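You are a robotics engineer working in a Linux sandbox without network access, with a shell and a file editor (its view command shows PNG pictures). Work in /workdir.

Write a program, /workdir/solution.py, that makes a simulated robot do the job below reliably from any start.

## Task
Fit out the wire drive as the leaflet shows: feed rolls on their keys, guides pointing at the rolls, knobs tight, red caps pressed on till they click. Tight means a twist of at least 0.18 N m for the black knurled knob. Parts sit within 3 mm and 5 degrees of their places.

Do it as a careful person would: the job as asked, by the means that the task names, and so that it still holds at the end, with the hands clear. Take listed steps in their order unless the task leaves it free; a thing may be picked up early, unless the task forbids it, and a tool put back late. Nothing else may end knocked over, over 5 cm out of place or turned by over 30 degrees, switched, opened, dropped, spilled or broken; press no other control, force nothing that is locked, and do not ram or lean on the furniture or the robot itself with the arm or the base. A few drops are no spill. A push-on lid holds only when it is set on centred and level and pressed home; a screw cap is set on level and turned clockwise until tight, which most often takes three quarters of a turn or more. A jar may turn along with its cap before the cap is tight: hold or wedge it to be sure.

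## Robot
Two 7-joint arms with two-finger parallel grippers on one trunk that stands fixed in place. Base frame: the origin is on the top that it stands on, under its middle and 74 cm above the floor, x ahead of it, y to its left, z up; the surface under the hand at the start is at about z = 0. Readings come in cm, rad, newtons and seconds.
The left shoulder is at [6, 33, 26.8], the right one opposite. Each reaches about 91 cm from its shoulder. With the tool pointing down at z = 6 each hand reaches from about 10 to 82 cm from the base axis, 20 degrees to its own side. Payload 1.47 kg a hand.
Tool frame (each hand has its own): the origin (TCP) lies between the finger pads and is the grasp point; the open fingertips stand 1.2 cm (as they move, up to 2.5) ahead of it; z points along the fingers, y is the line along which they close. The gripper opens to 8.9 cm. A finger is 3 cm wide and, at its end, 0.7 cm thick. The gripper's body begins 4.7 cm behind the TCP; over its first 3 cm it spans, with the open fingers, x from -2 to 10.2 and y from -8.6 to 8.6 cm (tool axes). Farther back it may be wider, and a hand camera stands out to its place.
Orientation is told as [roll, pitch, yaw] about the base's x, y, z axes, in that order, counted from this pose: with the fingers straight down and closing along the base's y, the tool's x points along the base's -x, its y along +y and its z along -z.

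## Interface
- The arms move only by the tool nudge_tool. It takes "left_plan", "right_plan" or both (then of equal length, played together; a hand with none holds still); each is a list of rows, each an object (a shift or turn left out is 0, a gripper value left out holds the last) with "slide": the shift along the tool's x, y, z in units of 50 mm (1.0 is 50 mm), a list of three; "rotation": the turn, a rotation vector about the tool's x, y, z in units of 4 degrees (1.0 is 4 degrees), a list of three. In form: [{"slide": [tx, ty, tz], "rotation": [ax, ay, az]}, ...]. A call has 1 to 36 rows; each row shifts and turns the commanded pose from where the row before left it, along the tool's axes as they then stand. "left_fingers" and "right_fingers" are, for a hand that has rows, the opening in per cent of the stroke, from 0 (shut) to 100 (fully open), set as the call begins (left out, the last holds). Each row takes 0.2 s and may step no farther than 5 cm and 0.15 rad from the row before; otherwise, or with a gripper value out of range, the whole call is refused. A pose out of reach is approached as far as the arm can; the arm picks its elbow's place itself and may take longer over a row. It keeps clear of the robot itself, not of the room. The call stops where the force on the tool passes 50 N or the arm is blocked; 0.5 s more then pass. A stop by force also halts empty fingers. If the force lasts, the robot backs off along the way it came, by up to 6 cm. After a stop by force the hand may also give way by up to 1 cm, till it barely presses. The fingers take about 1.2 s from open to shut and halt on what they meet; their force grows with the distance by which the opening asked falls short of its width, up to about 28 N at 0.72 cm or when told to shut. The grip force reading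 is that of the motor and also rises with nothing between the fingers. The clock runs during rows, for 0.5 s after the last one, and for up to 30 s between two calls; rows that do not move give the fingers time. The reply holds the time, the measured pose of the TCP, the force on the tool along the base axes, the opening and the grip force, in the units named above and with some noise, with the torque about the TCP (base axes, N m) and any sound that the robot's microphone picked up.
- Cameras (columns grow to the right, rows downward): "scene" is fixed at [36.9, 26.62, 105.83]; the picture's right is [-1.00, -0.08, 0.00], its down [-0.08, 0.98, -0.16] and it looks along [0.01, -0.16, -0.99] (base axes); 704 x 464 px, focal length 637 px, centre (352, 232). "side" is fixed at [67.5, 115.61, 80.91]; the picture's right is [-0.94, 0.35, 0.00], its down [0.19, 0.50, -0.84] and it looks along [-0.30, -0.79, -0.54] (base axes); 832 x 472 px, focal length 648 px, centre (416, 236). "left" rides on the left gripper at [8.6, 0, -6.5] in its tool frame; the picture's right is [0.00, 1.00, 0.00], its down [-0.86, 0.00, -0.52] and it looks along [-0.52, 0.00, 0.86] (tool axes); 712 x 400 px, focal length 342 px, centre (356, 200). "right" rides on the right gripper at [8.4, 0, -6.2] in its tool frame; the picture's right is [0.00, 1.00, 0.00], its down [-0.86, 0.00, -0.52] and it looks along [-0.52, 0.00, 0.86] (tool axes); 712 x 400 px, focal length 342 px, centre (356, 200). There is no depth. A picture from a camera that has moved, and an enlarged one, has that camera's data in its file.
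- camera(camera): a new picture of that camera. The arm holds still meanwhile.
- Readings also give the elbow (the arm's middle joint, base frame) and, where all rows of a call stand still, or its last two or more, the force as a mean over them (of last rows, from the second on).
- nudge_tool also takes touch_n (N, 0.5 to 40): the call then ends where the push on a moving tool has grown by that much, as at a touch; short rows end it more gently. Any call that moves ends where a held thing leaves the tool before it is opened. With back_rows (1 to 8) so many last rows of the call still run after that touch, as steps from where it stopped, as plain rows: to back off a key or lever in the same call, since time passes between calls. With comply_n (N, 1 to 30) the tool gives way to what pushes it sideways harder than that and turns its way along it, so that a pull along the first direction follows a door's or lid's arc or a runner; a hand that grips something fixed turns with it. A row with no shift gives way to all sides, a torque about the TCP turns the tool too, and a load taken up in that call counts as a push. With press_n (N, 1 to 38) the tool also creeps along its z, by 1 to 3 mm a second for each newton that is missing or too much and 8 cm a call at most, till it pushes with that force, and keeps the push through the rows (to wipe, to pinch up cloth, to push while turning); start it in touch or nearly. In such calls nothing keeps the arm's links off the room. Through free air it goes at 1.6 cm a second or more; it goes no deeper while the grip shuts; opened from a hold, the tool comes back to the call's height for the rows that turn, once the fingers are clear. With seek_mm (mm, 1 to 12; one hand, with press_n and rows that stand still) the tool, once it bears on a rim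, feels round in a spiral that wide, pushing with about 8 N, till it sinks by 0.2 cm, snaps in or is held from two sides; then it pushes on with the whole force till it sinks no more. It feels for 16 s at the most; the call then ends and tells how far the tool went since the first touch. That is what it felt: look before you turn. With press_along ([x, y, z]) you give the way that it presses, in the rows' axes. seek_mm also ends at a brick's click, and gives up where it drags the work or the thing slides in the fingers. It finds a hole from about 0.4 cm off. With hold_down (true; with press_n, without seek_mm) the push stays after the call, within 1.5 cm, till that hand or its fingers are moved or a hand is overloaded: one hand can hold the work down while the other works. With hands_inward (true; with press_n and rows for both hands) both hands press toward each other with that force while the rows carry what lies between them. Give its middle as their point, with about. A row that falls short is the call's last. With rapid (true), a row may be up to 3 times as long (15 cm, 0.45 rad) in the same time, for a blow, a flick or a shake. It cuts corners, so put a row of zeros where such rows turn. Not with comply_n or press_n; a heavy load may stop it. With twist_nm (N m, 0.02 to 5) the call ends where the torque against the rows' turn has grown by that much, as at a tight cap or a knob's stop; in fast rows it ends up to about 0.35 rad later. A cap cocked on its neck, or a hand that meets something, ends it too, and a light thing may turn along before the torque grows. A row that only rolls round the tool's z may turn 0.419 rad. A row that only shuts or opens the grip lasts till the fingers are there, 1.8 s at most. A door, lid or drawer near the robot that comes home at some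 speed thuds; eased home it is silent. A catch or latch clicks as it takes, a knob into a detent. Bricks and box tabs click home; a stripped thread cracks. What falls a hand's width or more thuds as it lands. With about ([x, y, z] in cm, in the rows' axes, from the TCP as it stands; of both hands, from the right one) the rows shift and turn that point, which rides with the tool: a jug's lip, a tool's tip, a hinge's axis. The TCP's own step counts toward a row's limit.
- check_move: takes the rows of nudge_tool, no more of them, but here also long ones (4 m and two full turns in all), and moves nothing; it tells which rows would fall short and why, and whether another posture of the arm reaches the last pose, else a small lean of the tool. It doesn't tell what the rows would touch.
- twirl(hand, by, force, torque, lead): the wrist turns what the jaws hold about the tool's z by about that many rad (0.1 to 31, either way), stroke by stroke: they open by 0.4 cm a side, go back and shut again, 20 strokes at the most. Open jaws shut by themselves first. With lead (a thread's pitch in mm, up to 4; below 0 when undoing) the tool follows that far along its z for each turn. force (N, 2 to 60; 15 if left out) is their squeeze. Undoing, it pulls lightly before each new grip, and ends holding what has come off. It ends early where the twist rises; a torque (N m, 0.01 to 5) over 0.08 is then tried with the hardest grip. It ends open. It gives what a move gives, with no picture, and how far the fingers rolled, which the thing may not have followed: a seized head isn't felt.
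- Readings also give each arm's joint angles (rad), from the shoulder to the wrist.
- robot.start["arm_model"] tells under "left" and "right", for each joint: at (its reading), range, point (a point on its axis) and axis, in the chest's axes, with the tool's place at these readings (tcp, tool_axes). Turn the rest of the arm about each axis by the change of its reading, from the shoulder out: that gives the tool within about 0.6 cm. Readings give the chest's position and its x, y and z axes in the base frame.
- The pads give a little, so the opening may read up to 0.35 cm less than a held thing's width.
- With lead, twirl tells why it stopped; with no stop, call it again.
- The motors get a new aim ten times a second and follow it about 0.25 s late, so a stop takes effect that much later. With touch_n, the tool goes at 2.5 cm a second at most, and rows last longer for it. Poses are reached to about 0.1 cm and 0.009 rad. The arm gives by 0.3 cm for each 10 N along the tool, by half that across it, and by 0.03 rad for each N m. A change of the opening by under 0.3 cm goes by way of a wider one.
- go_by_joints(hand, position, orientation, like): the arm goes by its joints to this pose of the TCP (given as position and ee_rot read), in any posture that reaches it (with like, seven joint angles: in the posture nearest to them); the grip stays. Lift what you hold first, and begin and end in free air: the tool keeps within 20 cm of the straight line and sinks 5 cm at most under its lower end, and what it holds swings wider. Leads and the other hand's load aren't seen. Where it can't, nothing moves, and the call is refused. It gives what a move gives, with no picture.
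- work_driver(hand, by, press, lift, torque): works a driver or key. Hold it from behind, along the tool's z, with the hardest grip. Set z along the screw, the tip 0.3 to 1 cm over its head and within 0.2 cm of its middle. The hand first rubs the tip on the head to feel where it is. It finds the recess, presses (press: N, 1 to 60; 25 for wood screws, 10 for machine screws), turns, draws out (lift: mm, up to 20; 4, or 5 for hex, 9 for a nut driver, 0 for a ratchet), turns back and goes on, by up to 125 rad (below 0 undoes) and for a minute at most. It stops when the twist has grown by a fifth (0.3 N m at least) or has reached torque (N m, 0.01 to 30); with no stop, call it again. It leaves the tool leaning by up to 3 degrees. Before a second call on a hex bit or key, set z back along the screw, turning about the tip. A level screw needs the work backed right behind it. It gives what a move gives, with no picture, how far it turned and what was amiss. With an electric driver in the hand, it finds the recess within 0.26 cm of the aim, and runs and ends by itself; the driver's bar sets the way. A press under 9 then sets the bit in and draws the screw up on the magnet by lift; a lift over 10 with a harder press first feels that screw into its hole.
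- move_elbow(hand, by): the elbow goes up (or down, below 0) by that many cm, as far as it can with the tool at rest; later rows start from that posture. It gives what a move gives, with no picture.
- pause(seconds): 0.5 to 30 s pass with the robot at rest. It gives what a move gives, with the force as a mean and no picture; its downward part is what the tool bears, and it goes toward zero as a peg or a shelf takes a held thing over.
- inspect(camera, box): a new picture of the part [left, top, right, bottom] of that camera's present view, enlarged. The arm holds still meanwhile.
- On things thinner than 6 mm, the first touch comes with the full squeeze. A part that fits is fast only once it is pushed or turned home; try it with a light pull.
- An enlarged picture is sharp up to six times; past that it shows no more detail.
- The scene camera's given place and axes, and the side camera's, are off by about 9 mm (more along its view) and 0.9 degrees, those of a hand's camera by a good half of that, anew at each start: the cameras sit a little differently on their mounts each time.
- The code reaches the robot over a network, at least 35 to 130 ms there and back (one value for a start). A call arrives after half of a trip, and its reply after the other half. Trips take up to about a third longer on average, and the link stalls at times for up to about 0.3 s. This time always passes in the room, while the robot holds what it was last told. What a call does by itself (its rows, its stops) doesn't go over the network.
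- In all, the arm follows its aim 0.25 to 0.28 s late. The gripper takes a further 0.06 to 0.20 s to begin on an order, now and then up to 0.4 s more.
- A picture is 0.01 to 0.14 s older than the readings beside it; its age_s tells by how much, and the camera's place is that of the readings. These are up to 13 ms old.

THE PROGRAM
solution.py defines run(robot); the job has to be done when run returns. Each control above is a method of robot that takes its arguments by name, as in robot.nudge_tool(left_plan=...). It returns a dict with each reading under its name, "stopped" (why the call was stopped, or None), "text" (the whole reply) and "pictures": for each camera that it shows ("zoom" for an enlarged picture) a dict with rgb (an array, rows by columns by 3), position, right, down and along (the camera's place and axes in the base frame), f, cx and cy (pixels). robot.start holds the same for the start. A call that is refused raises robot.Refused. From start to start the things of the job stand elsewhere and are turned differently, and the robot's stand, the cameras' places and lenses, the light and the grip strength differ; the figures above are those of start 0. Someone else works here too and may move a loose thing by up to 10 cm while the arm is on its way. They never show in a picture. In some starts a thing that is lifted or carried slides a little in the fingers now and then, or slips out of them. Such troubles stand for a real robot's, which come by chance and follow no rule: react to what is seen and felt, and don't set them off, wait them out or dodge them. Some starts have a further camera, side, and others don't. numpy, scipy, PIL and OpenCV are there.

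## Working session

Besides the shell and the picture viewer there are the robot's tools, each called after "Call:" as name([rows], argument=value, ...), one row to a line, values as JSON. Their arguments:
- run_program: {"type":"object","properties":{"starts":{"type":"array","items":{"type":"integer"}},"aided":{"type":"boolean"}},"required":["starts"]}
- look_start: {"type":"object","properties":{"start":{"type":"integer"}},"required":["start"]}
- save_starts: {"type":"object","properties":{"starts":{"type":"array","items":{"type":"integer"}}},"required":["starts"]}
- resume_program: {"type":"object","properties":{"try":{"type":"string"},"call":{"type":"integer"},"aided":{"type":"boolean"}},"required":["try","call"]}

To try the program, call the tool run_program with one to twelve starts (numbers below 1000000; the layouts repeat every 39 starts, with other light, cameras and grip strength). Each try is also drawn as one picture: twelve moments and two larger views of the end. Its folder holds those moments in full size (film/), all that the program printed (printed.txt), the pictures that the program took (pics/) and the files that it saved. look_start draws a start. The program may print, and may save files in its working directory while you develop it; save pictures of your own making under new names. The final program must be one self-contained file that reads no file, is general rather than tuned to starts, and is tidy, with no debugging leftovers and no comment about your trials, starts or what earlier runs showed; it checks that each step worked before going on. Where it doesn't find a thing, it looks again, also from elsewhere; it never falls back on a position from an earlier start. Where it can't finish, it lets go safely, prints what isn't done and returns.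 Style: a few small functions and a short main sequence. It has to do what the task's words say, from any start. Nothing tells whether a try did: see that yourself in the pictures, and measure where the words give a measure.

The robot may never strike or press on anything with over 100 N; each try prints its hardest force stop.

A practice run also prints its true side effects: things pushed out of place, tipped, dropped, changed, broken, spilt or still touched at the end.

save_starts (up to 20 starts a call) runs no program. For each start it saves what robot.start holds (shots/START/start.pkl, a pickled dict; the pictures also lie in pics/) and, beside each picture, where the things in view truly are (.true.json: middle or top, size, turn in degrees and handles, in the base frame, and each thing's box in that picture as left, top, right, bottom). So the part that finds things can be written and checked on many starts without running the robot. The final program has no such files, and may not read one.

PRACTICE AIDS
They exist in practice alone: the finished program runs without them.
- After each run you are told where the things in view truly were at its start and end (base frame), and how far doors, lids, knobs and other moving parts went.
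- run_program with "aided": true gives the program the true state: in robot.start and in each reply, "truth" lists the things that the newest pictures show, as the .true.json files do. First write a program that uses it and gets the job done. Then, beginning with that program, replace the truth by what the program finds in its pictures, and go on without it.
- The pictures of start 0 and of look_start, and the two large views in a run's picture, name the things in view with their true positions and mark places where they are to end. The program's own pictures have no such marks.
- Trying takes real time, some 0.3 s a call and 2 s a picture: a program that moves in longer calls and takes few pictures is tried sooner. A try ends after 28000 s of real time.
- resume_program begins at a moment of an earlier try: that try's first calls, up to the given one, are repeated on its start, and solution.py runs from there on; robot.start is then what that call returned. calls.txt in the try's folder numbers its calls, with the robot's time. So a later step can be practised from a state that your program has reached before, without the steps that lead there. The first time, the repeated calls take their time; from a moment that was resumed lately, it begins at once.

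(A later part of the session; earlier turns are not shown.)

Call:
run_program(starts=[64,72,39,40,50,51,53,54,55,56,58,59], aided=true)

```text
start 64: the program ran to its end; ended at 1190 s after 554 calls; force stops 0; side effects: none; picture: runs/022_start64/film.png
truly, at the start (base frame, cm): silver feed roll middle [17.9, -18.0, 0.6], turned -18.0 degrees; black pressure roll middle [38.9, -13.0, 0.6], turned -116.0 degrees; silver feed roll middle [30.9, 6.3, 0.6], turned 66.0 degrees; black pressure roll middle [26.2, -6.6, 0.6], turned -61.0 degrees; yellow bridge middle [10.2, -16.5, 0.5], turned 95.0 degrees; green inlet guide middle [36.0, -32.2, 1.8], turned -107.0 degrees; white double guide middle [39.0, -48.2, 1.8], turned 7.0 degrees; brass outlet guide middle [34.5, -44.0, 2.0], turned 0.0 degrees; black knurled knob middle [15.7, -32.0, 1.3], turned 143.0 degrees; red axle cap middle [40.7, -23.4, 0.8], turned -51.0 degrees; black knurled knob middle [16.8, -49.6, 1.3], turned 42.0 degrees; red axle cap middle [28.3, -33.9, 0.8], turned -71.0 degrees; leaflet middle [55.9, -33.5, 13.3], turned -84.0 degrees
truly, at the end (base frame, cm): silver feed roll middle [24.6, -23.4, 8.7], turned -116.0 degrees; black pressure roll middle [28.4, -16.6, 8.7], turned 166.0 degrees; silver feed roll middle [24.6, -16.6, 8.7], turned 179.0 degrees; black pressure roll middle [28.4, -23.4, 8.7], turned -135.0 degrees; yellow bridge middle [10.2, -16.5, 0.5], turned 95.0 degrees; green inlet guide middle [26.5, -12.6, 8.6], turned -90.0 degrees; white double guide middle [26.5, -20.0, 8.6], turned 90.0 degrees; brass outlet guide middle [26.5, -26.8, 8.6], turned 90.0 degrees; black knurled knob middle [15.7, -32.0, 1.3], turned 143.0 degrees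; red axle cap middle [40.7, -23.4, 0.8], turned -51.0 degrees; black knurled knob middle [24.6, -16.6, 10.6], turned -32.0 degrees; red axle cap middle [28.3, -33.9, 0.8], turned -71.0 degrees
Trying again: the fingers did not get the knob.
Trying again: the right hand did not arrive (out of reach).
Trying again: the knob is not where it was seen.
Stopped: the knob could not be fitted. Not fitted: knob, bridge, cap, cap.
cpu 349 pictures 145 calls 540

start 72: the program ran to its end; ended at 1060 s after 433 calls; force stops 0; side effects: none; picture: runs/022_start72/film.png
truly, at the start (base frame, cm): silver feed roll middle [21.0, -9.4, 0.6], turned -135.0 degrees; black pressure roll middle [35.4, -5.8, 0.6], turned -135.0 degrees; silver feed roll middle [25.2, 5.4, 0.6], turned 92.0 degrees; black pressure roll middle [25.9, -1.9, 0.6], turned 177.0 degrees; yellow bridge middle [37.2, 4.2, 0.5], turned -101.0 degrees; green inlet guide middle [40.9, -37.4, 0.7], turned 123.0 degrees; white double guide middle [38.5, -45.0, 2.0], turned 0.0 degrees; brass outlet guide middle [39.5, -49.0, 2.0], turned 0.0 degrees; black knurled knob middle [23.6, -33.5, 1.3], turned -87.0 degrees; red axle cap middle [27.0, -41.3, 0.8], turned -169.0 degrees; black knurled knob middle [8.3, -43.9, 1.3], turned -97.0 degrees; red axle cap middle [32.7, -41.5, 0.8], turned 133.0 degrees; leaflet middle [54.7, -20.3, 13.3], turned -89.0 degrees
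truly, at the end (base frame, cm): silver feed roll middle [29.6, -21.6, 8.7], turned 179.0 degrees; black pressure roll middle [33.4, -28.4, 8.7], turned -135.0 degrees; silver feed roll middle [29.6, -28.4, 8.7], turned -118.0 degrees; black pressure roll middle [33.4, -21.6, 8.7], turned 176.0 degrees; yellow bridge middle [33.4, -25.0, 9.8], turned 90.0 degrees; green inlet guide middle [31.5, -17.6, 8.6], turned -90.0 degrees; white double guide middle [31.5, -25.0, 8.6], turned 90.0 degrees; brass outlet guide middle [31.5, -31.8, 8.6], turned 90.0 degrees; black knurled knob middle [29.6, -21.6, 10.6], turned 133.0 degrees; red axle cap middle [33.4, -28.4, 11.1], turned -137.0 degrees; black knurled knob middle [29.6, -28.4, 10.6], turned -147.0 degrees; red axle cap middle [33.4, -21.6, 11.1], turned -168.0 degrees
The drive is fitted out.
cpu 226 pictures 99 calls 430

start 39: the program ran to its end; ended at 1116 s after 651 calls; force stops 0; side effects: none; picture: runs/022_start39/film.png
truly, at the start (base frame, cm): silver feed roll middle [33.3, 35.2, 0.6], turned 143.0 degrees; black pressure roll middle [46.7, 25.5, 0.6], turned -168.0 degrees; silver feed roll middle [42.2, 35.3, 0.6], turned 86.0 degrees; black pressure roll middle [58.0, 29.3, 0.6], turned -54.0 degrees; yellow bridge middle [26.6, 26.4, 0.5], turned -156.0 degrees; green inlet guide middle [30.9, -0.9, 1.8], turned 163.0 degrees; white double guide middle [33.8, -8.0, 1.8], turned -144.0 degrees; brass outlet guide middle [10.3, 2.4, 1.8], turned 40.0 degrees; black knurled knob middle [13.3, 15.2, 1.3], turned -151.0 degrees; red axle cap middle [13.2, -0.7, 0.8], turned -137.0 degrees; black knurled knob middle [21.3, 9.6, 1.3], turned -8.0 degrees; red axle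 cap middle [16.7, -17.8, 0.8], turned -129.0 degrees; leaflet middle [60.4, 3.7, 13.3], turned -135.0 degrees
truly, at the end (base frame, cm): silver feed roll middle [33.9, 20.4, 8.7], turned 135.0 degrees; black pressure roll middle [46.7, 25.5, 0.6], turned -168.0 degrees; silver feed roll middle [43.6, 44.9, 0.6], turned -86.0 degrees; black pressure roll middle [58.0, 29.3, 0.6], turned -54.0 degrees; yellow bridge middle [26.6, 26.4, 0.5], turned -156.0 degrees; green inlet guide middle [30.9, -0.9, 1.8], turned 163.0 degrees; white double guide middle [33.8, -8.0, 1.8], turned -144.0 degrees; brass outlet guide middle [10.3, 2.4, 1.8], turned 40.0 degrees; black knurled knob middle [13.3, 15.2, 1.3], turned -151.0 degrees; red axle cap middle [13.2, -0.7, 0.8], turned -137.0 degrees; black knurled knob middle [21.3, 9.6, 1.3], turned -8.0 degrees; red axle cap middle [16.7, -17.8, 0.8], turned -129.0 degrees
Trying again: the feed roll did not go in.
Trying again: the left arm did not arrive (stopped (left hand): the held thing left the tool; the commanded pose is now the measured one).
Trying again: the feed roll is not where it was seen.
Trying again: the left hand did not arrive (stopped in row 4 (left hand): the held thing left the tool; the commanded pose is now the measured one).
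Stopped: the feed roll could not be fitted. Not fitted: feed roll, pressure roll, pressure roll, green guide, white guide, brass guide, knob, knob, bridge, cap, cap.
cpu 472 pictures 263 calls 651

start 40: the program ran to its end; ended at 997 s after 410 calls; force stops 0; side effects: none; picture: runs/022_start40/film.png
truly, at the start (base frame, cm): silver feed roll middle [20.2, -24.2, 0.6], turned -77.0 degrees; black pressure roll middle [24.1, 1.2, 0.6], turned -53.0 degrees; silver feed roll middle [15.9, 3.8, 0.6], turned -148.0 degrees; black pressure roll middle [8.7, 8.4, 0.6], turned -104.0 degrees; yellow bridge middle [47.4, -11.6, 0.5], turned 3.0 degrees; green inlet guide middle [49.4, -22.7, 2.0], turned 45.0 degrees; white double guide middle [52.0, -25.8, 2.0], turned 45.0 degrees; brass outlet guide middle [55.5, -27.9, 2.0], turned 45.0 degrees; black knurled knob middle [24.3, -20.1, 1.3], turned 147.0 degrees; red axle cap middle [31.3, -29.1, 0.8], turned -14.0 degrees; black knurled knob middle [40.9, -37.8, 1.3], turned -62.0 degrees; red axle cap middle [34.0, -38.9, 0.8], turned 94.0 degrees; leaflet middle [58.9, 4.2, 13.3], turned -41.0 degrees
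truly, at the end (base frame, cm): silver feed roll middle [34.0, -20.4, 8.7], turned -74.0 degrees; black pressure roll middle [31.8, -12.9, 8.7], turned -150.0 degrees; silver feed roll middle [29.1, -15.6, 8.7], turned -137.0 degrees; black pressure roll middle [36.6, -17.7, 8.7], turned 31.0 degrees; yellow bridge middle [34.2, -15.3, 9.8], turned 135.0 degrees; green inlet guide middle [27.6, -11.4, 8.6], turned -45.0 degrees; white double guide middle [32.8, -16.6, 8.6], turned 135.0 degrees; brass outlet guide middle [37.7, -21.4, 8.6], turned 135.0 degrees; black knurled knob middle [33.9, -20.4, 10.6], turned 171.0 degrees; red axle cap middle [36.6, -17.7, 11.2], turned -14.0 degrees; black knurled knob middle [29.1, -15.6, 10.6], turned -55.0 degrees; red axle cap middle [31.8, -12.9, 11.1], turned 156.0 degrees
Trying again: the fingers did not get the bridge.
The drive is fitted out.
cpu 129 pictures 88 calls 408

start 50: the program ran to its end; ended at 1092 s after 447 calls; force stops 0; side effects: none; picture: runs/022_start50/film.png
truly, at the start (base frame, cm): silver feed roll middle [38.1, 31.6, 0.6], turned -108.0 degrees; black pressure roll middle [47.6, 22.6, 0.6], turned 103.0 degrees; silver feed roll middle [52.0, 41.9, 0.6], turned 160.0 degrees; black pressure roll middle [47.1, 35.6, 0.6], turned -99.0 degrees; yellow bridge middle [61.8, 33.3, 0.5], turned -56.0 degrees; green inlet guide middle [26.8, 0.1, 2.0], turned -45.0 degrees; white double guide middle [35.3, -2.7, 1.8], turned 30.0 degrees; brass outlet guide middle [20.1, -7.8, 1.8], turned -24.0 degrees; black knurled knob middle [17.4, 27.5, 1.3], turned -101.0 degrees; red axle cap middle [23.5, 7.2, 0.8], turned -33.0 degrees; black knurled knob middle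 [11.4, -2.0, 1.3], turned -132.0 degrees; red axle cap middle [16.0, -14.9, 0.8], turned -118.0 degrees; leaflet middle [54.6, -1.7, 13.3], turned -136.0 degrees
truly, at the end (base frame, cm): silver feed roll middle [33.9, 20.4, 8.7], turned 134.0 degrees; black pressure roll middle [36.6, 17.7, 8.7], turned 58.0 degrees; silver feed roll middle [29.1, 15.5, 8.7], turned -166.0 degrees; black pressure roll middle [31.8, 12.9, 8.7], turned -144.0 degrees; yellow bridge middle [34.2, 15.3, 9.8], turned -135.0 degrees; green inlet guide middle [38.1, 21.9, 8.6], turned -135.0 degrees; white double guide middle [32.9, 16.6, 8.6], turned 45.0 degrees; brass outlet guide middle [28.1, 11.8, 8.6], turned 45.0 degrees; black knurled knob middle [29.1, 15.6, 10.6], turned 58.0 degrees; red axle cap middle [31.8, 12.9, 11.1], turned 41.0 degrees; black knurled knob middle [33.9, 20.4, 10.6], turned -110.0 degrees; red axle cap middle [36.6, 17.7, 11.1], turned -28.0 degrees
Trying again: the knob is not where it was seen.
The drive is fitted out.
cpu 196 pictures 115 calls 445

start 51: the program ran to its end; ended at 960 s after 398 calls; force stops 0; side effects: none; picture: runs/022_start51/film.png
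truly, at the start (base frame, cm): silver feed roll middle [25.2, -11.5, 0.6], turned 70.0 degrees; black pressure roll middle [44.5, -6.3, 0.6], turned -51.0 degrees; silver feed roll middle [20.8, 0.4, 0.6], turned -107.0 degrees; black pressure roll middle [27.5, -1.9, 0.6], turned 92.0 degrees; yellow bridge middle [10.5, -19.4, 0.5], turned 39.0 degrees; green inlet guide middle [35.4, -39.8, 1.8], turned 3.0 degrees; white double guide middle [38.5, -45.0, 2.0], turned 0.0 degrees; brass outlet guide middle [40.4, -50.8, 1.8], turned 44.0 degrees; black knurled knob middle [22.5, -23.2, 1.3], turned 121.0 degrees; red axle cap middle [24.2, -41.3, 0.8], turned -67.0 degrees; black knurled knob middle [18.9, -41.9, 1.3], turned -83.0 degrees; red axle cap middle [33.3, -51.7, 0.8], turned -76.0 degrees; leaflet middle [61.0, -38.1, 13.3], turned -104.0 degrees
truly, at the end (base frame, cm): silver feed roll middle [29.6, -28.4, 8.7], turned -120.0 degrees; black pressure roll middle [33.4, -28.4, 8.7], turned -16.0 degrees; silver feed roll middle [29.6, -21.6, 8.7], turned -179.0 degrees; black pressure roll middle [33.4, -21.6, 8.7], turned 125.0 degrees; yellow bridge middle [33.4, -25.0, 9.8], turned 90.0 degrees; green inlet guide middle [31.5, -17.6, 8.6], turned -90.0 degrees; white double guide middle [31.5, -25.0, 8.6], turned 90.0 degrees; brass outlet guide middle [31.5, -31.8, 8.6], turned 90.0 degrees; black knurled knob middle [29.6, -28.4, 10.6], turned -153.0 degrees; red axle cap middle [33.4, -28.4, 11.1], turned 128.0 degrees; black knurled knob middle [29.6, -21.6, 10.6], turned -108.0 degrees; red axle cap middle [33.4, -21.6, 11.1], turned -78.0 degrees
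The drive is fitted out.
cpu 132 pictures 88 calls 395

start 53: the program ran to its end; ended at 951 s after 402 calls; force stops 0; side effects: none; picture: runs/022_start53/film.png
truly, at the start (base frame, cm): silver feed roll middle [20.0, -16.8, 0.6], turned -99.0 degrees; black pressure roll middle [15.7, 0.3, 0.6], turned -161.0 degrees; silver feed roll middle [9.7, -11.0, 0.6], turned 123.0 degrees; black pressure roll middle [4.6, 15.0, 0.6], turned 77.0 degrees; yellow bridge middle [28.9, 9.3, 0.5], turned 103.0 degrees; green inlet guide middle [40.5, -3.9, 1.8], turned -43.0 degrees; white double guide middle [45.4, -10.3, 1.8], turned 134.0 degrees; brass outlet guide middle [52.9, -26.9, 1.8], turned 3.0 degrees; black knurled knob middle [21.6, -32.2, 1.3], turned -137.0 degrees; red axle cap middle [26.5, -23.8, 0.8], turned -170.0 degrees; black knurled knob middle [28.8, -36.5, 1.3], turned 122.0 degrees; red axle cap middle [46.0, -25.7, 0.8], turned -123.0 degrees; leaflet middle [53.2, 7.1, 13.3], turned -48.0 degrees
truly, at the end (base frame, cm): silver feed roll middle [26.9, -13.3, 8.7], turned -71.0 degrees; black pressure roll middle [24.8, -5.8, 8.7], turned -57.0 degrees; silver feed roll middle [22.1, -8.5, 8.7], turned -136.0 degrees; black pressure roll middle [29.5, -10.6, 8.7], turned -89.0 degrees; yellow bridge middle [27.2, -8.2, 9.8], turned -45.0 degrees; green inlet guide middle [20.5, -4.3, 8.6], turned -45.0 degrees; white double guide middle [25.8, -9.5, 8.6], turned 135.0 degrees; brass outlet guide middle [30.6, -14.4, 8.6], turned 135.0 degrees; black knurled knob middle [22.1, -8.5, 10.6], turned 26.0 degrees; red axle cap middle [29.6, -10.6, 11.1], turned 175.0 degrees; black knurled knob middle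 [26.9, -13.3, 10.6], turned 54.0 degrees; red axle cap middle [24.7, -5.8, 11.1], turned -3.0 degrees
The drive is fitted out.
cpu 106 pictures 90 calls 401

start 54: the program ran to its end; ended at 1057 s after 424 calls; force stops 0; side effects: none; picture: runs/022_start54/film.png
truly, at the start (base frame, cm): silver feed roll middle [23.6, -15.1, 0.6], turned 42.0 degrees; black pressure roll middle [32.4, -1.8, 0.6], turned -87.0 degrees; silver feed roll middle [26.6, 6.3, 0.6], turned -76.0 degrees; black pressure roll middle [41.7, 17.5, 0.6], turned -129.0 degrees; yellow bridge middle [35.0, -7.3, 0.5], turned 6.0 degrees; green inlet guide middle [42.0, -30.9, 1.8], turned 80.0 degrees; white double guide middle [38.5, -40.0, 2.0], turned 0.0 degrees; brass outlet guide middle [43.1, -44.2, 1.8], turned -46.0 degrees; black knurled knob middle [18.5, -27.4, 1.3], turned -83.0 degrees; red axle cap middle [45.5, -24.1, 0.8], turned -37.0 degrees; black knurled knob middle [32.7, -48.0, 1.3], turned -19.0 degrees; red axle cap middle [21.4, -41.6, 0.8], turned 165.0 degrees; leaflet middle [58.6, -17.3, 13.3], turned -90.0 degrees
truly, at the end (base frame, cm): silver feed roll middle [29.6, -23.4, 8.7], turned -121.0 degrees; black pressure roll middle [33.4, -23.4, 8.7], turned -102.0 degrees; silver feed roll middle [29.6, -16.6, 8.7], turned -180.0 degrees; black pressure roll middle [33.4, -16.6, 8.7], turned -173.0 degrees; yellow bridge middle [33.4, -20.0, 9.8], turned 90.0 degrees; green inlet guide middle [31.5, -12.6, 8.6], turned -90.0 degrees; white double guide middle [31.5, -20.0, 8.6], turned 91.0 degrees; brass outlet guide middle [31.5, -26.8, 8.6], turned 91.0 degrees; black knurled knob middle [29.6, -23.4, 10.6],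 turned -146.0 degrees; red axle cap middle [33.4, -16.6, 11.1], turned 97.0 degrees; black knurled knob middle [29.6, -16.6, 10.6], turned -24.0 degrees; red axle cap middle [33.4, -23.4, 11.2], turned 0.0 degrees
Trying again: the fingers did not get the feed roll.
Trying again: the left hand did not arrive (stopped in row 4 (left hand): the held thing left the tool; the commanded pose is now the measured one).
The drive is fitted out.
cpu 163 pictures 107 calls 423

start 55: the program ran to its end; ended at 1003 s after 419 calls; force stops 0; side effects: none; picture: runs/022_start55/film.png
truly, at the start (base frame, cm): silver feed roll middle [17.4, -8.7, 0.6], turned -128.0 degrees; black pressure roll middle [20.0, -15.6, 0.6], turned -38.0 degrees; silver feed roll middle [7.7, -4.1, 0.6], turned 12.0 degrees; black pressure roll middle [23.2, -4.0, 0.6], turned -34.0 degrees; yellow bridge middle [23.5, -31.0, 0.5], turned -26.0 degrees; green inlet guide middle [48.2, -17.4, 1.8], turned 94.0 degrees; white double guide middle [51.3, -38.4, 1.8], turned 23.0 degrees; brass outlet guide middle [64.7, -40.0, 1.8], turned 20.0 degrees; black knurled knob middle [35.1, -43.1, 1.3], turned -56.0 degrees; red axle cap middle [51.1, -26.4, 0.8], turned -69.0 degrees; black knurled knob middle [43.3, -51.0, 1.3], turned -69.0 degrees; red axle cap middle [59.6, -30.2, 0.8], turned -22.0 degrees; leaflet middle [52.7, -1.8, 13.3], turned -44.0 degrees
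truly, at the end (base frame, cm): silver feed roll middle [29.1, -22.6, 8.7], turned -136.0 degrees; black pressure roll middle [36.6, -24.8, 8.7], turned -113.0 degrees; silver feed roll middle [33.9, -27.5, 8.7], turned -74.0 degrees; black pressure roll middle [31.8, -19.9, 8.7], turned -49.0 degrees; yellow bridge middle [34.2, -22.4, 9.8], turned 135.0 degrees; green inlet guide middle [27.6, -18.4, 8.6], turned -45.0 degrees; white double guide middle [32.8, -23.7, 8.6], turned 135.0 degrees; brass outlet guide middle [37.7, -28.5, 8.6], turned 135.0 degrees; black knurled knob middle [29.1, -22.6, 10.6], turned -31.0 degrees; red axle cap middle [31.8, -19.9, 11.1], turned -52.0 degrees; black knurled knob middle [33.9, -27.4, 10.6], turned -85.0 degrees; red axle cap middle [36.6, -24.8, 11.1], turned -47.0 degrees
Trying again: the right arm did not arrive (stopped (right hand): the held thing left the tool; the commanded pose is now the measured one).
Trying again: the right hand did not arrive (stopped in row 4 (right hand): the held thing left the tool; the commanded pose is now the measured one).
The drive is fitted out.
cpu 120 pictures 97 calls 418

start 56: the program ran to its end; ended at 1132 s after 459 calls; force stops 0; side effects: none; picture: runs/022_start56/film.png
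truly, at the start (base frame, cm): silver feed roll middle [10.7, -23.1, 0.6], turned 9.0 degrees; black pressure roll middle [26.4, -4.9, 0.6], turned 8.0 degrees; silver feed roll middle [1.2, -16.3, 0.6], turned -67.0 degrees; black pressure roll middle [18.4, -14.5, 0.6], turned -80.0 degrees; yellow bridge middle [25.7, -33.4, 0.5], turned -112.0 degrees; green inlet guide middle [50.4, -26.0, 1.8], turned -66.0 degrees; white double guide middle [52.0, -32.9, 2.0], turned 45.0 degrees; brass outlet guide middle [63.8, -34.2, 1.8], turned 50.0 degrees; black knurled knob middle [40.4, -39.5, 1.3], turned -34.0 degrees; red axle cap middle [32.3, -36.3, 0.8], turned 143.0 degrees; black knurled knob middle [42.4, -51.4, 1.3], turned 92.0 degrees; red axle cap middle [50.5, -40.5, 0.8], turned -106.0 degrees; leaflet middle [43.7, 2.6, 13.3], turned -37.0 degrees
truly, at the end (base frame, cm): silver feed roll middle [29.2, -22.6, 8.7], turned -137.0 degrees; black pressure roll middle [31.8, -20.0, 8.7], turned 23.0 degrees; silver feed roll middle [33.9, -27.4, 8.7], turned -77.0 degrees; black pressure roll middle [36.6, -24.8, 8.7], turned -126.0 degrees; yellow bridge middle [34.2, -22.4, 9.8], turned -45.0 degrees; green inlet guide middle [27.7, -18.5, 8.6], turned -45.0 degrees; white double guide middle [32.9, -23.7, 8.6], turned 136.0 degrees; brass outlet guide middle [37.7, -28.5, 8.6], turned 135.0 degrees; black knurled knob middle [33.9, -27.4, 10.6], turned -76.0 degrees; red axle cap middle [36.6, -24.8, 11.1], turned -67.0 degrees; black knurled knob middle [29.1, -22.6, 10.6], turned 119.0 degrees; red axle cap middle [31.8, -19.9, 11.1], turned -76.0 degrees
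Trying again: the fingers did not get the cap.
The drive is fitted out.
cpu 194 pictures 101 calls 456

start 58: the program ran to its end; ended at 1201 s after 465 calls; force stops 0; side effects: none; picture: runs/022_start58/film.png
truly, at the start (base frame, cm): silver feed roll middle [18.1, -30.6, 0.6], turned 4.0 degrees; black pressure roll middle [28.1, -6.9, 0.6], turned -82.0 degrees; silver feed roll middle [12.0, -9.7, 0.6], turned -21.0 degrees; black pressure roll middle [15.4, 2.5, 0.6], turned 176.0 degrees; yellow bridge middle [-1.9, -15.8, 0.5], turned 62.0 degrees; green inlet guide middle [47.1, -36.4, 1.8], turned 172.0 degrees; white double guide middle [52.0, -32.9, 2.0], turned 45.0 degrees; brass outlet guide middle [53.4, -46.7, 1.8], turned 15.0 degrees; black knurled knob middle [23.1, -24.5, 1.3], turned 111.0 degrees; red axle cap middle [43.7, -24.0, 0.8], turned -53.0 degrees; black knurled knob middle [23.5, -49.7, 1.3], turned -44.0 degrees; red axle cap middle [58.8, -37.6, 0.8], turned -46.0 degrees; leaflet middle [46.9, 3.4, 13.3], turned -49.0 degrees
truly, at the end (base frame, cm): silver feed roll middle [33.9, -27.4, 8.7], turned -76.0 degrees; black pressure roll middle [36.6, -24.8, 8.7], turned -106.0 degrees; silver feed roll middle [29.1, -22.7, 8.7], turned -140.0 degrees; black pressure roll middle [31.8, -19.9, 8.7], turned 90.0 degrees; yellow bridge middle [34.2, -22.3, 9.8], turned 135.0 degrees; green inlet guide middle [27.7, -18.4, 8.6], turned -45.0 degrees; white double guide middle [32.9, -23.7, 8.6], turned 135.0 degrees; brass outlet guide middle [37.7, -28.5, 8.6], turned 135.0 degrees; black knurled knob middle [29.1, -22.6, 10.6], turned -117.0 degrees; red axle cap middle [36.6, -24.8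, 11.1], turned -113.0 degrees; black knurled knob middle [33.9, -27.4, 10.6], turned 70.0 degrees; red axle cap middle [31.8, -19.9, 11.1], turned -92.0 degrees
Trying again: the right hand did not arrive (stopped in row 2 (right hand): the held thing left the tool; the commanded pose is now the measured one).
The drive is fitted out.
cpu 228 pictures 93 calls 461

start 59: the program ran to its end; ended at 973 s after 394 calls; force stops 0; side effects: none; picture: runs/022_start59/film.png
truly, at the start (base frame, cm): silver feed roll middle [27.4, -25.0, 0.6], turned 111.0 degrees; black pressure roll middle [28.2, -2.2, 0.6], turned 112.0 degrees; silver feed roll middle [16.5, -23.0, 0.6], turned -19.0 degrees; black pressure roll middle [20.5, 3.4, 0.6], turned -41.0 degrees; yellow bridge middle [7.5, -10.8, 0.5], turned -68.0 degrees; green inlet guide middle [45.4, -14.1, 1.8], turned -120.0 degrees; white double guide middle [52.0, -25.8, 2.0], turned 45.0 degrees; brass outlet guide middle [62.4, -30.6, 1.8], turned -61.0 degrees; black knurled knob middle [31.7, -32.9, 1.3], turned 140.0 degrees; red axle cap middle [50.5, -17.4, 0.8], turned -149.0 degrees; black knurled knob middle [41.0, -42.2, 1.3], turned 83.0 degrees; red axle cap middle [42.8, -35.3, 0.8], turned -81.0 degrees; leaflet middle [56.2, 1.5, 13.3], turned -48.0 degrees
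truly, at the end (base frame, cm): silver feed roll middle [33.9, -20.4, 8.7], turned -74.0 degrees; black pressure roll middle [36.6, -17.7, 8.7], turned 68.0 degrees; silver feed roll middle [29.1, -15.6, 8.7], turned -137.0 degrees; black pressure roll middle [31.8, -12.9, 8.7], turned -44.0 degrees; yellow bridge middle [34.2, -15.3, 9.8], turned -45.0 degrees; green inlet guide middle [27.6, -11.4, 8.6], turned -45.0 degrees; white double guide middle [32.9, -16.6, 8.6], turned 135.0 degrees; brass outlet guide middle [37.7, -21.4, 8.6], turned 134.0 degrees; black knurled knob middle [29.1, -15.6, 10.6], turned 81.0 degrees; red axle cap middle [31.8, -12.9, 11.1], turned -59.0 degrees; black knurled knob middle [33.9, -20.4, 10.6], turned 96.0 degrees; red axle cap middle [36.6, -17.7, 11.1], turned -51.0 degrees
The drive is fitted out.
cpu 115 pictures 84 calls 390
```

```bash
cd /workdir; grep -n "#" runs/022_start39/trace.txt | grep -v "REFUSED\|halving\|slid\|leaflet" | sed 's/  */ /g' | cut -c1-150 | sed -n '1,75p'
```

```text
3: # drive 0.688
27: # calibration [-0.422 -0.084 0.635 0.007 0.011 -0.006 0.179 -0.002 0.006] 0.013 [(0.97), (0.97), (0.98), (0.98), (0.98), (0.98)]
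51: # calibration [-0.009 0.139 0.268 0.002 0.003 -0.001 -0.007 -0.009 0. ] 0.018 [(0.95), (0.95), (0.97), (0.97), (0.98), (0.94)]
52: # keys [269. 331.] [ 32.87 16.637 7.8 0. 0. -134.925]
61: # found bridge [26.604 26.412 0. 0. 0. 24.245] 0.989
63: # found knob [13.314 15.274 0. 0. 0. 0. ] 0.807
68: # found feed roll [33.335 35.23 0. 0. 0. 0. ] 0.962
74: # found pressure roll [57.959 29.251 0. 0. 0. 0. ] 0.812
76: # found pressure roll [46.666 25.472 0. 0. 0. 0. ] 0.906
80: # found feed roll [42.194 35.296 0. 0. 0. 0. ] 0.856
85: # found cap [ 16.637 -17.801 0. 0. 0. 0. ] 0.986
87: # found cap [13.165 -0.712 0. 0. 0. 0. ] 0.971
89: # found green guide [ 31.235 -0.951 0. 0. 0. 162.987] 0.919
91: # found brass guide [ 9.451 1.799 0. 0. 0. 40.528] 0.887
97: # found knob [21.251 9.678 0. 0. 0. 0. ] 0.857
100: # found white guide [ 33.775 -8.003 0. 0. 0. -144.122] 0.931
101: # ===== 0 feed roll
102: # plan left 2.659 [ 33.335 35.23 2.736 -180. 0. -135. ] [ -3.4 -1.9 0.28 0. 0. -91. ]
109: # measured 0.933 [33.313 35.204 0. 0. 0. 0. ] was [33.335 35.23 0. 0. 0. 0. ] ['true', [33.3, 35.2, 0.6], 143.0, 0]
110: # keyway 145.000 17.428
111: # plan left 2.180 [ 33.313 35.204 2.736 -180. 0. -170. ] [ -3.4 -1.9 0.28 0. 0. -91. ]
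117: # measured 0.962 [ 33.315 35.219 0. 0. 0. 145. ] was [ 33.313 35.204 0. 0. 0. 145. ] ['true', [33.3, 35.2, 0.6], 143.0, 0]
118: # keyway 3.000 72.713
128: # held 0.962 0 [ 0.064 -0.004 0.024 -0.119 -0.299 0.105] ['true', [33.9, 20.4, 13.1], 129.0, 0] [33.921 20.379 13.09 ]
132: # lowered [-0.005 -0.038 0.83 0. 0. -0.279]
134: # sought [-0.111 -0.108 0.65 0.203 0.608 -0.279]
137: # FAILED the feed roll did not go in
143: # held 0.500 0 [-0.025 -0.003 0.007 0.259 1.14 -0.115] ['true', [42.7, 49.1, 5.1], -157.0, 11] [42.66 49.149 5.09 ]
144: # held 0.538 104 [-0.02 0.005 0.058 -0.032 1.793 0.158] ['true', [42.7, 49.1, 5.1], -157.0, 11] [42.66 49.149 5.09 ]
145: # held 0.952 104 [ 0.061 -0.001 -0.02 -0.331 10.831 0.111] ['true', [42.7, 49.1, 5.1], -157.0, 11] [42.66 49.149 5.09 ]
150: # lowered [-0.034 0.05 0.043 0.03 0.029 -0.07 ]
154: # plan left 1.525 [ 42.206 35.297 2.736 -180. 0. -150. ] [ -3.4 -1.9 0.28 0. 0. -91. ]
160: # measured 0.913 [42.204 35.277 0. 0. 0. 0. ] was [42.206 35.297 0. 0. 0. 0. ] ['true', [42.2, 35.3, 0.6], 86.0, 0]
161: # keyway 88.000 29.975
162: # plan left 1.450 [ 42.204 35.277 2.736 180. 0. -77. ] [ -3.4 -1.9 0.28 0. 0. -91. ]
168: # measured 0.923 [42.206 35.284 0. 0. 0. 88. ] was [42.204 35.277 0. 0. 0. 88. ] ['true', [42.2, 35.3, 0.6], 86.0, 0]
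169: # keyway 359.000 29.732
177: # FAILED the left arm did not arrive (stopped (left hand): the held thing left the tool; the commanded pose is now the measured one)
182: # found feed roll [39.855 27.512 0. 0. 0. 0. ] 0.688
183: # plan left 1.387 [ 42.727 49.177 2.736 180. 0. 165. ] [ -3.4 -1.9 0.28 0. 0. -91. ]
189: # measured 0.952 [ 42.769 49.157 -0. 0. 0. -150. ] was [ 42.727 49.177 -0. 0. 0. -150. ] ['true', [42.8, 49.2, 0.6], -157.0, 0]
190: # keyway 349.000 34.287
191: # plan left 1.262 [ 42.769 49.157 2.736 180. 0. 169. ] [ -3.4 -1.9 0.28 0. 0. -91. ]
197: # measured 0.942 [ 42.741 49.16 -0. 0. 0. -161. ] was [ 42.769 49.157 -0. 0. 0. -161. ] ['true', [42.8, 49.2, 0.6], -157.0, 0]
198: # keyway 0.000 36.464
205: # FAILED the left arm did not arrive (stopped (left hand): the held thing left the tool; the commanded pose is now the measured one)
210: # found feed roll [42.643 48.997 0. 0. 0. 0. ] 0.933
211: # plan left 3.487 [ 40.633 28.29 2.736 180. 0. 45. ] [ -3.4 -1.9 0.28 0. 0. -91. ]
217: # measured 0.522 [39.372 27.289 0. 0. 0. 0. ] was [39.855 27.512 0. 0. 0. 0. ] ['true', [39.5, 27.5, 1.1], 90.0, 16]
218: # FAILED the feed roll is not where it was seen
230: # found feed roll [39.701 27.585 0. 0. 0. 0. ] 0.709
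231: # plan left 1.559 [ 42.643 48.997 2.736 180. 0. 165. ] [ -3.4 -1.9 0.28 0. 0. -91. ]
238: # measured 0.962 [42.628 49.035 0. 0. 0. 0. ] was [42.643 48.997 0. 0. 0. 0. ] ['true', [42.6, 49.1, 0.6], -163.0, 0]
239: # keyway 193.000 42.160
240: # plan left 1.439 [ 42.628 49.035 2.736 180. 0. 58. ] [ -3.4 -1.9 0.28 0. 0. -91. ]
246: # measured 0.933 [ 42.653 49.074 0. 0. 0. -167. ] was [ 42.628 49.035 0. 0. 0. -167. ] ['true', [42.6, 49.1, 0.6], -163.0, 0]
247: # keyway 3.000 42.589
256: # held 0.990 0 [ 0.045 0.001 -0.003 -0.162 -0.014 -0.042] ['true', [33.9, 20.4, 13.3], 135.0, 0] [33.962 20.429 13.31 ]
260: # lowered [ 0.003 -0.014 0.04 -0.162 0.162 -0.084]
265: # seated 0.960 100 [ 0.002 -0.031 0.009 0. 0. 0. ] ['true', [33.9, 20.4, 8.7], 135.0, 0] [33.926 20.387 8.68 ]
266: # ===== 1 feed roll
267: # plan left 7.457 [ 40.125 28.009 2.736 180. 0. 45. ] [-28. -12. -7.8 0. 0. 124.381]
274: # measured 0.543 [39.38 27.403 0. 0. 0. 0. ] was [39.701 27.585 0. 0. 0. 0. ] ['true', [39.5, 27.5, 1.1], 90.0, 16]
275: # keyway 78.000 1.694
276: # plan left 4.286 [ 40.116 28.221 2.736 180. 0. 48. ] [ 3.4 -1.9 0.28 0. 0. -29. ]
282: # measured 0.516 [39.398 27.31 0. 0. 0. 78. ] was [39.38 27.403 0. 0. 0. 78. ] ['true', [39.5, 27.5, 1.1], 90.0, 16]
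283: # FAILED the feed roll is not where it was seen
294: # found feed roll [39.688 27.492 0. 0. 0. 0. ] 0.636
295: # plan left 7.929 [ 40.112 27.916 2.736 180. 0. 45. ] [-28. -12. -7.8 0. 0. -37.955]
302: # measured 0.500 [39.289 27.205 0. 0. 0. 0. ] was [39.688 27.492 0. 0. 0. 0. ] ['true', [39.5, 27.5, 1.1], 90.0, 16]
303: # FAILED the feed roll is not where it was seen
333: # found feed roll [39.134 27.57 0. 0. 0. 0. ] 0.740
334: # plan left 8.342 [ 39.912 28.348 2.736 180. 0. 45. ] [ -28. -12. -7.8 0. 0. -127.807]
341: # measured 0.511 [39.373 27.376 0. 0. 0. 0. ] was [39.134 27.57 0. 0. 0. 0. ] ['true', [39.5, 27.5, 1.1], 90.0, 16]
342: # FAILED the feed roll is not where it was seen
```

```bash
cd /workdir; grep -n "#" runs/022_start39/trace.txt | grep -v "REFUSED\|halving\|slid\|leaflet\|keyway" | sed 's/  */ /g' | cut -c1-140 | sed -n '67,200p' | grep -v "plan left\|found" | tail -32; sed -n '170,177p;199,205p' runs/022_start39/trace.txt | cut -c1-150; for r in runs/02[012]_*; do grep -c "left the tool" $r/trace.txt; done | tr '\n' ' '
```

```text
405: # FAILED the feed roll is not where it was seen
427: # measured 0.543 [39.35 27.405 0. 0. 0. 0. ] was [39.178 27.719 0. 0. 0. 0. ] ['true', [39.5, 27.5, 1.1], 90.0, 16]
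435: # measured 0.495 [39.39 27.302 0. 0. 0. 78. ] was [39.35 27.405 0. 0. 0. 78. ] ['true', [39.5, 27.5, 1.1], 90.0, 16]
436: # FAILED the feed roll is not where it was seen
458: # measured 0.532 [39.362 27.33 0. 0. 0. 0. ] was [39.755 27.559 0. 0. 0. 0. ] ['true', [39.5, 27.5, 1.1], 90.0, 16]
466: # measured 0.543 [39.407 27.22 0. 0. 0. 54. ] was [39.362 27.33 0. 0. 0. 54. ] ['true', [39.5, 27.5, 1.1], 90.0, 16]
474: # measured 0.521 [39.388 27.383 0. 0. 0. 8. ] was [39.407 27.22 0. 0. 0. 8. ] ['true', [39.5, 27.5, 1.1], 90.0, 16]
475: # FAILED the feed roll is not where it was seen
599: # measured 0.532 [39.345 27.423 0. 0. 0. 0. ] was [39.419 27.366 0. 0. 0. 0. ] ['true', [39.5, 27.5, 1.1], 90.0, 16]
607: # measured 0.521 [39.363 27.415 0. 0. 0. 42. ] was [39.345 27.423 0. 0. 0. 42. ] ['true', [39.5, 27.5, 1.1], 90.0, 16]
608: # FAILED the feed roll is not where it was seen
620: # measured 0.521 [39.394 27.397 0. 0. 0. 0. ] was [39.047 27.327 0. 0. 0. 0. ] ['true', [39.5, 27.5, 1.1], 90.0, 16]
621: # FAILED the feed roll is not where it was seen
709: # measured 0.565 [39.306 27.172 0. 0. 0. 0. ] was [39.23 27.911 0. 0. 0. 0. ] ['true', [39.5, 27.5, 1.1], 90.0, 16]
717: # measured 0.564 [39.34 27.375 0. 0. 0. -1. ] was [39.306 27.172 0. 0. 0. -1. ] ['true', [39.5, 27.5, 1.1], 90.0, 16]
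725: # measured 0.543 [39.39 27.274 0. 0. 0. 75. ] was [39.34 27.375 0. 0. 0. 75. ] ['true', [39.5, 27.5, 1.1], 90.0, 16]
733: # measured 0.457 [39.401 27.335 0. 0. 0. 51. ] was [39.39 27.274 0. 0. 0. 51. ] ['true', [39.5, 27.5, 1.1], 90.0, 16]
734: # FAILED the feed roll is not where it was seen
746: # measured 0.532 [39.356 27.369 0. 0. 0. 0. ] was [39.616 27.185 0. 0. 0. 0. ] ['true', [39.5, 27.5, 1.1], 90.0, 16]
754: # measured 0.548 [39.359 27.383 0. 0. 0. 79. ] was [39.356 27.369 0. 0. 0. 79. ] ['true', [39.5, 27.5, 1.1], 90.0, 16]
765: # held 0.519 0 [ 0.004 -0. 0.025 0.016 1.51 0.047] ['true', [29.1, 15.6, 13.4], -148.0, 55] [29.036 15.563 13.15 ]
766: # held 0.712 104 [ 0.022 0.006 0.229 0.164 0.257 -0.155] ['true', [29.1, 15.6, 13.4], -148.0, 55] [29.036 15.563 13.15 ]
767: # held 0.673 104 [-0.559 -0.01 1.087 0.008 31.043 0.028] ['true', [29.1, 15.6, 13.4], -148.0, 55] [29.036 15.563 13.15 ]
772: # lowered [-0.174 0.07 2.287 0.302 0.191 0.156]
774: # sought [-0.626 0.345 0.982 0.716 1.474 0.283]
777: # FAILED the feed roll did not go in
782: # held 0.500 0 [ 0.029 0.004 0.011 -0.325 0.004 0.044] ['true', [44.1, 44.9, 5.6], -75.0, 55] [44.142 44.937 5.099]
783: # held 0.500 104 [ 0.029 0.004 0.011 -0.325 0.004 0.044] ['true', [44.1, 44.9, 5.6], -75.0, 55] [44.142 44.937 5.099]
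784: # held 0.644 104 [-0.815 -0.009 -1.288 -0.092 35.851 0.18 ] ['true', [44.1, 44.9, 5.6], -75.0, 55] [44.142 44.937 5.099]
788: # lowered [-0.049 -0.056 0.759 -0.127 -0.091 -0.028]
798: # measured 0.923 [ 43.791 44.56 -0. 0. 0. -90. ] was [ 44.147 44.937 -0. 0. 0. -90. ] ['true', [43.8, 44.6, 0.6], -91.0, 0]
805: # FAILED the left hand did not arrive (stopped in row 4 (left hand): the held thing left the tool; the commanded pose is now the measur
130 nudge {'touch_n': 5} 197.3 [42.2, 35.37, 3.99] [0.005, 0.0, 1.785] [-0.3, 0.7, 0.1] 4.19  
131 nudge {'touch_n': 4} 199.1 [42.24, 35.34, 2.72] [0.005, 0.0, 1.785] [-0.6, 0.1, 0.0] 4.19  
132 nudge {'left_fingers': 0.0} 200.5 [42.25, 35.33, 2.73] [-0.004, -0.002, 1.778] [0.0, 0.1, -0.5] 3.69  
133 nudge {'touch_n': 12} 202.0 [42.26, 35.29, 3.98] [-0.002, -0.003, 1.778] [-0.7, 0.5, -0.7] 3.69  
134 nudge  203.4 [42.24, 35.3, 8.69] [-0.002, -0.003, 1.778] [0.4, 0.0, -0.8] 3.69  
135 go_by  204.7 [42.18, 35.33, 18.95] [-0.002, -0.003, 1.778] [0.5, 0.1, -1.4] 3.69  dq 0.01 
136 go_by  207.2 [34.08, 20.45, 16.79] [-0.002, 0.002, 2.593] [0.0, 0.3, 0.1] 0.02 stopped (left hand): the held thing left the tool; the commanded po
    # FAILED the left arm did not arrive (stopped (left hand): the held thing left the tool; the commanded pose is now the measured one)
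151 nudge {'touch_n': 5} 226.7 [42.72, 49.22, 3.99] [-0.002, 0.002, -0.192] [-0.5, 0.0, -0.5] 4.18  
152 nudge {'touch_n': 4} 228.6 [42.74, 49.18, 2.64] [-0.002, 0.002, -0.192] [0.3, 0.5, -0.3] 4.18  
153 nudge {'left_fingers': 0.0} 229.8 [42.78, 49.17, 2.78] [-0.002, 0.0, -0.192] [-0.8, -0.5, 2.0] 3.6  
154 nudge {'touch_n': 12} 231.2 [42.76, 49.17, 4.09] [0.0, 0.0, -0.192] [0.9, -0.4, -0.8] 3.6  
155 nudge  232.7 [42.65, 49.34, 8.77] [0.0, 0.0, -0.192] [-0.4, 0.3, -0.6] 0.06  
156 go_by  233.5 [42.75, 49.1, 8.75] [-0.002, 0.0, -0.197] [1.0, -1.1, 1.0] 0.02 stopped (left hand): the held thing left the tool; the commanded pose
    # FAILED the left arm did not arrive (stopped (left hand): the held thing left the tool; the commanded pose is now the measured one)
0 0 0 0 0 0 0 2 0 0 2 2 0 0 0 0 0 0 0 2 6 0 0 0 0 2 6 0 2 0 0 0 
```

```bash
cd /workdir; n=$(grep -n "===== 8" runs/022_start64/trace.txt | cut -d: -f1); tail -n +$n runs/022_start64/trace.txt | grep "#\|would" | grep -v "REFUSED\|halving\|slid\|leaflet\|keyway" | sed 's/  */ /g' | cut -c1-190 | head -50
```

```text
 # ===== 8 knob
 # plan right 11.149 [ 16.523 -33.408 2.868 180. -60.161 120. ] [-26. -6. -7.8 0. 0. 143.343]
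 # measured 0.795 [ 15.652 -31.977 0. 0. 0. 0. ] was [ 15.636 -31.871 0. 0. 0. 0. ] ['true', [15.7, -32.0, 1.3], 143.0, 0]
326 nudge {'touch_n': 5} 770.6 [17.71, -35.74, 5.56] [-0.002, 1.052, -1.047] [0.6, -0.2, -0.3] 3.24 {'right hand out of reach, approached as far as the arm can': "row 2 (row 2: the arm would
327 nudge {'touch_n': 4} 772.0 [17.72, -35.74, 5.56] [-0.002, 1.052, -1.047] [1.0, -0.1, -1.3] 3.24 {'right hand out of reach, approached as far as the arm can': "row 4 (row 4: the arm would
 # FAILED the fingers did not get the knob
 # found knob [ 15.634 -31.981 0. 0. 0. 0. ] 0.894
 # plan right 12.984 [ 16.888 -33.235 2.868 180. -60.161 135. ] [-26. -6. -7.8 0. 0. 141.903]
 # measured 0.818 [ 15.672 -31.965 0. 0. 0. 0. ] was [ 15.634 -31.981 0. 0. 0. 0. ] ['true', [15.7, -32.0, 1.3], 143.0, 0]
344 nudge {'touch_n': 5} 802.4 [17.99, -34.32, 5.18] [-0.009, 1.049, -0.794] [0.9, 0.2, -0.2] 3.18 {'right hand out of reach, approached as far as the arm can': "row 3 (row 3: the arm would 
345 nudge {'touch_n': 4} 804.2 [18.01, -34.24, 5.18] [-0.009, 1.049, -0.794] [-0.1, 0.0, 0.7] 3.14 {'right hand out of reach, approached as far as the arm can': "row 6 (row 6: the arm would 
 # FAILED the fingers did not get the knob
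 # found knob [ 15.66 -31.952 0. 0. 0. 0. ] 0.780
 # plan right 13.227 [ 16.547 -33.488 2.868 180. -60.161 120. ] [-26. -6. -7.8 0. 0. 159.198]
 # measured 0.784 [ 15.67 -31.973 0. 0. 0. 0. ] was [ 15.66 -31.952 0. 0. 0. 0. ] ['true', [15.7, -32.0, 1.3], 143.0, 0]
364 nudge {'touch_n': 5} 845.0 [17.73, -35.48, 5.48] [0.009, 1.05, -1.039] [0.3, -0.1, 0.3] 3.22 {'right hand out of reach, approached as far as the arm can': "row 2 (row 2: the arm would me
365 nudge {'touch_n': 4} 846.2 [17.75, -35.52, 5.48] [0.009, 1.05, -1.039] [0.3, 0.6, 0.6] 3.22 {'right hand out of reach, approached as far as the arm can': "row 3 (row 3: the arm would mee
 # FAILED the fingers did not get the knob
 # found knob [ 15.633 -31.973 0. 0. 0. 0. ] 0.871
 # plan right 13.290 [ 16.887 -33.227 2.868 180. -60.161 135. ] [-26. -6. -7.8 0. 0. 127.203]
386 nudge {'touch_n': 15} 885.1 [19.1, -36.39, 25.52] [-0.011, 0.981, -0.646] [-0.2, 0.8, -0.5] 3.22 {'right hand out of reach, approached as far as the arm can': "row 1 (row 1: the arm woul
387 nudge {'touch_n': 15} 886.1 [19.1, -36.39, 25.52] [-0.011, 0.981, -0.646] [-1.0, -0.2, -0.4] 3.22 {'right hand out of reach, approached as far as the arm can': "row 1 (row 1: the arm wou
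388 nudge {'touch_n': 15} 886.9 [19.1, -36.39, 25.52] [-0.011, 0.981, -0.646] [-0.1, 0.0, 0.2] 3.22 {'right hand out of reach, approached as far as the arm can': "row 1 (row 1: the arm would
 # FAILED the right hand did not arrive (out of reach)
 # plan right 13.577 [ 16.52 -33.509 2.868 180. -60.161 120. ] [-26. -6. -7.8 0. 0. 176.258]
 # measured 0.795 [ 15.664 -31.959 0. 0. 0. 0. ] was [ 15.633 -31.973 0. 0. 0. 0. ] ['true', [15.7, -32.0, 1.3], 143.0, 0]
398 nudge {'touch_n': 5} 908.3 [17.73, -35.69, 5.56] [-0.002, 1.051, -1.049] [0.5, 1.1, -0.2] 3.22 {'right hand out of reach, approached as far as the arm can': "row 2 (row 2: the arm would 
399 nudge {'touch_n': 4} 909.3 [17.76, -35.62, 5.56] [-0.002, 1.051, -1.049] [0.0, 0.8, 0.6] 3.22 {'right hand out of reach, approached as far as the arm can': "row 2 (row 2: the arm would m
 # FAILED the fingers did not get the knob
 # found knob [ 30.174 -31.573 0. 0. 0. 0. ] 0.671
 # measured 0.000 [ 31.074 -30.523 0. 0. 0. 0. ] was [ 30.174 -31.573 0. 0. 0. 0. ] ['true', [15.7, -32.0, 1.3], 143.0, 0]
 # FAILED the knob is not where it was seen
 # found knob [ 15.692 -31.967 0. 0. 0. 0. ] 0.750
 # plan right 14.953 [ 16.579 -33.504 2.868 180. -60.161 120. ] [-26. -6. -7.8 0. 0. 140.42]
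 # measured 0.795 [ 15.64 -31.97 0. 0. 0. 0. ] was [ 15.692 -31.967 0. 0. 0. 0. ] ['true', [15.7, -32.0, 1.3], 143.0, 0]
435 nudge {'touch_n': 5} 977.0 [17.73, -35.63, 5.5] [-0.002, 1.049, -1.053] [0.8, -0.1, 0.7] 3.22 {'right hand out of reach, approached as far as the arm can': "row 2 (row 2: the arm would m
436 nudge {'touch_n': 4} 977.9 [17.72, -35.63, 5.5] [-0.002, 1.049, -1.053] [0.3, 0.5, -0.2] 3.22 {'right hand out of reach, approached as far as the arm can': "row 1 (row 1: the arm would m
 # FAILED the fingers did not get the knob
 # found knob [ 15.636 -31.987 0. 0. 0. 0. ] 0.847
 # plan right 15.924 [ 16.523 -33.523 2.868 180. -60.161 120. ] [-26. -6. -7.8 0. 0. 153.97]
 # measured 0.807 [ 15.689 -31.988 0. 0. 0. 0. ] was [ 15.636 -31.987 0. 0. 0. 0. ] ['true', [15.7, -32.0, 1.3], 143.0, 0]
453 nudge {'touch_n': 5} 1013.9 [17.74, -35.53, 5.55] [0.0, 1.051, -1.049] [-0.2, 0.3, 0.9] 3.2 {'right hand out of reach, approached as far as the arm can': "row 2 (row 2: the arm would mee
454 nudge {'touch_n': 4} 1015.3 [17.75, -35.54, 5.56] [0.002, 1.049, -1.047] [-0.3, 0.3, 0.0] 3.2 {'right hand out of reach, approached as far as the arm can': "row 4 (row 4: the arm would m
 # FAILED the fingers did not get the knob
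 # found knob [ 15.631 -31.937 0. 0. 0. 0. ] 0.835
 # plan right 17.175 [ 16.886 -33.191 2.868 180. -60.161 135. ] [-26. -6. -7.8 0. 0. 140.928]
 # measured 0.841 [ 15.647 -31.956 0. 0. 0. 0. ] was [ 15.631 -31.937 0. 0. 0. 0. ] ['true', [15.7, -32.0, 1.3], 143.0, 0]
469 nudge {'touch_n': 5} 1049.5 [18.04, -34.25, 5.09] [-0.005, 1.051, -0.789] [-1.1, 0.2, -0.2] 3.2 {'right hand out of reach, approached as far as the arm can': "row 3 (row 3: the arm would
470 nudge {'touch_n': 4} 1050.8 [18.04, -34.25, 4.97] [-0.005, 1.049, -0.789] [0.6, 0.4, 0.8] 3.2 {'right hand out of reach, approached as far as the arm can': "row 3 (row 3: the arm would m
 # FAILED the fingers did not get the knob
```

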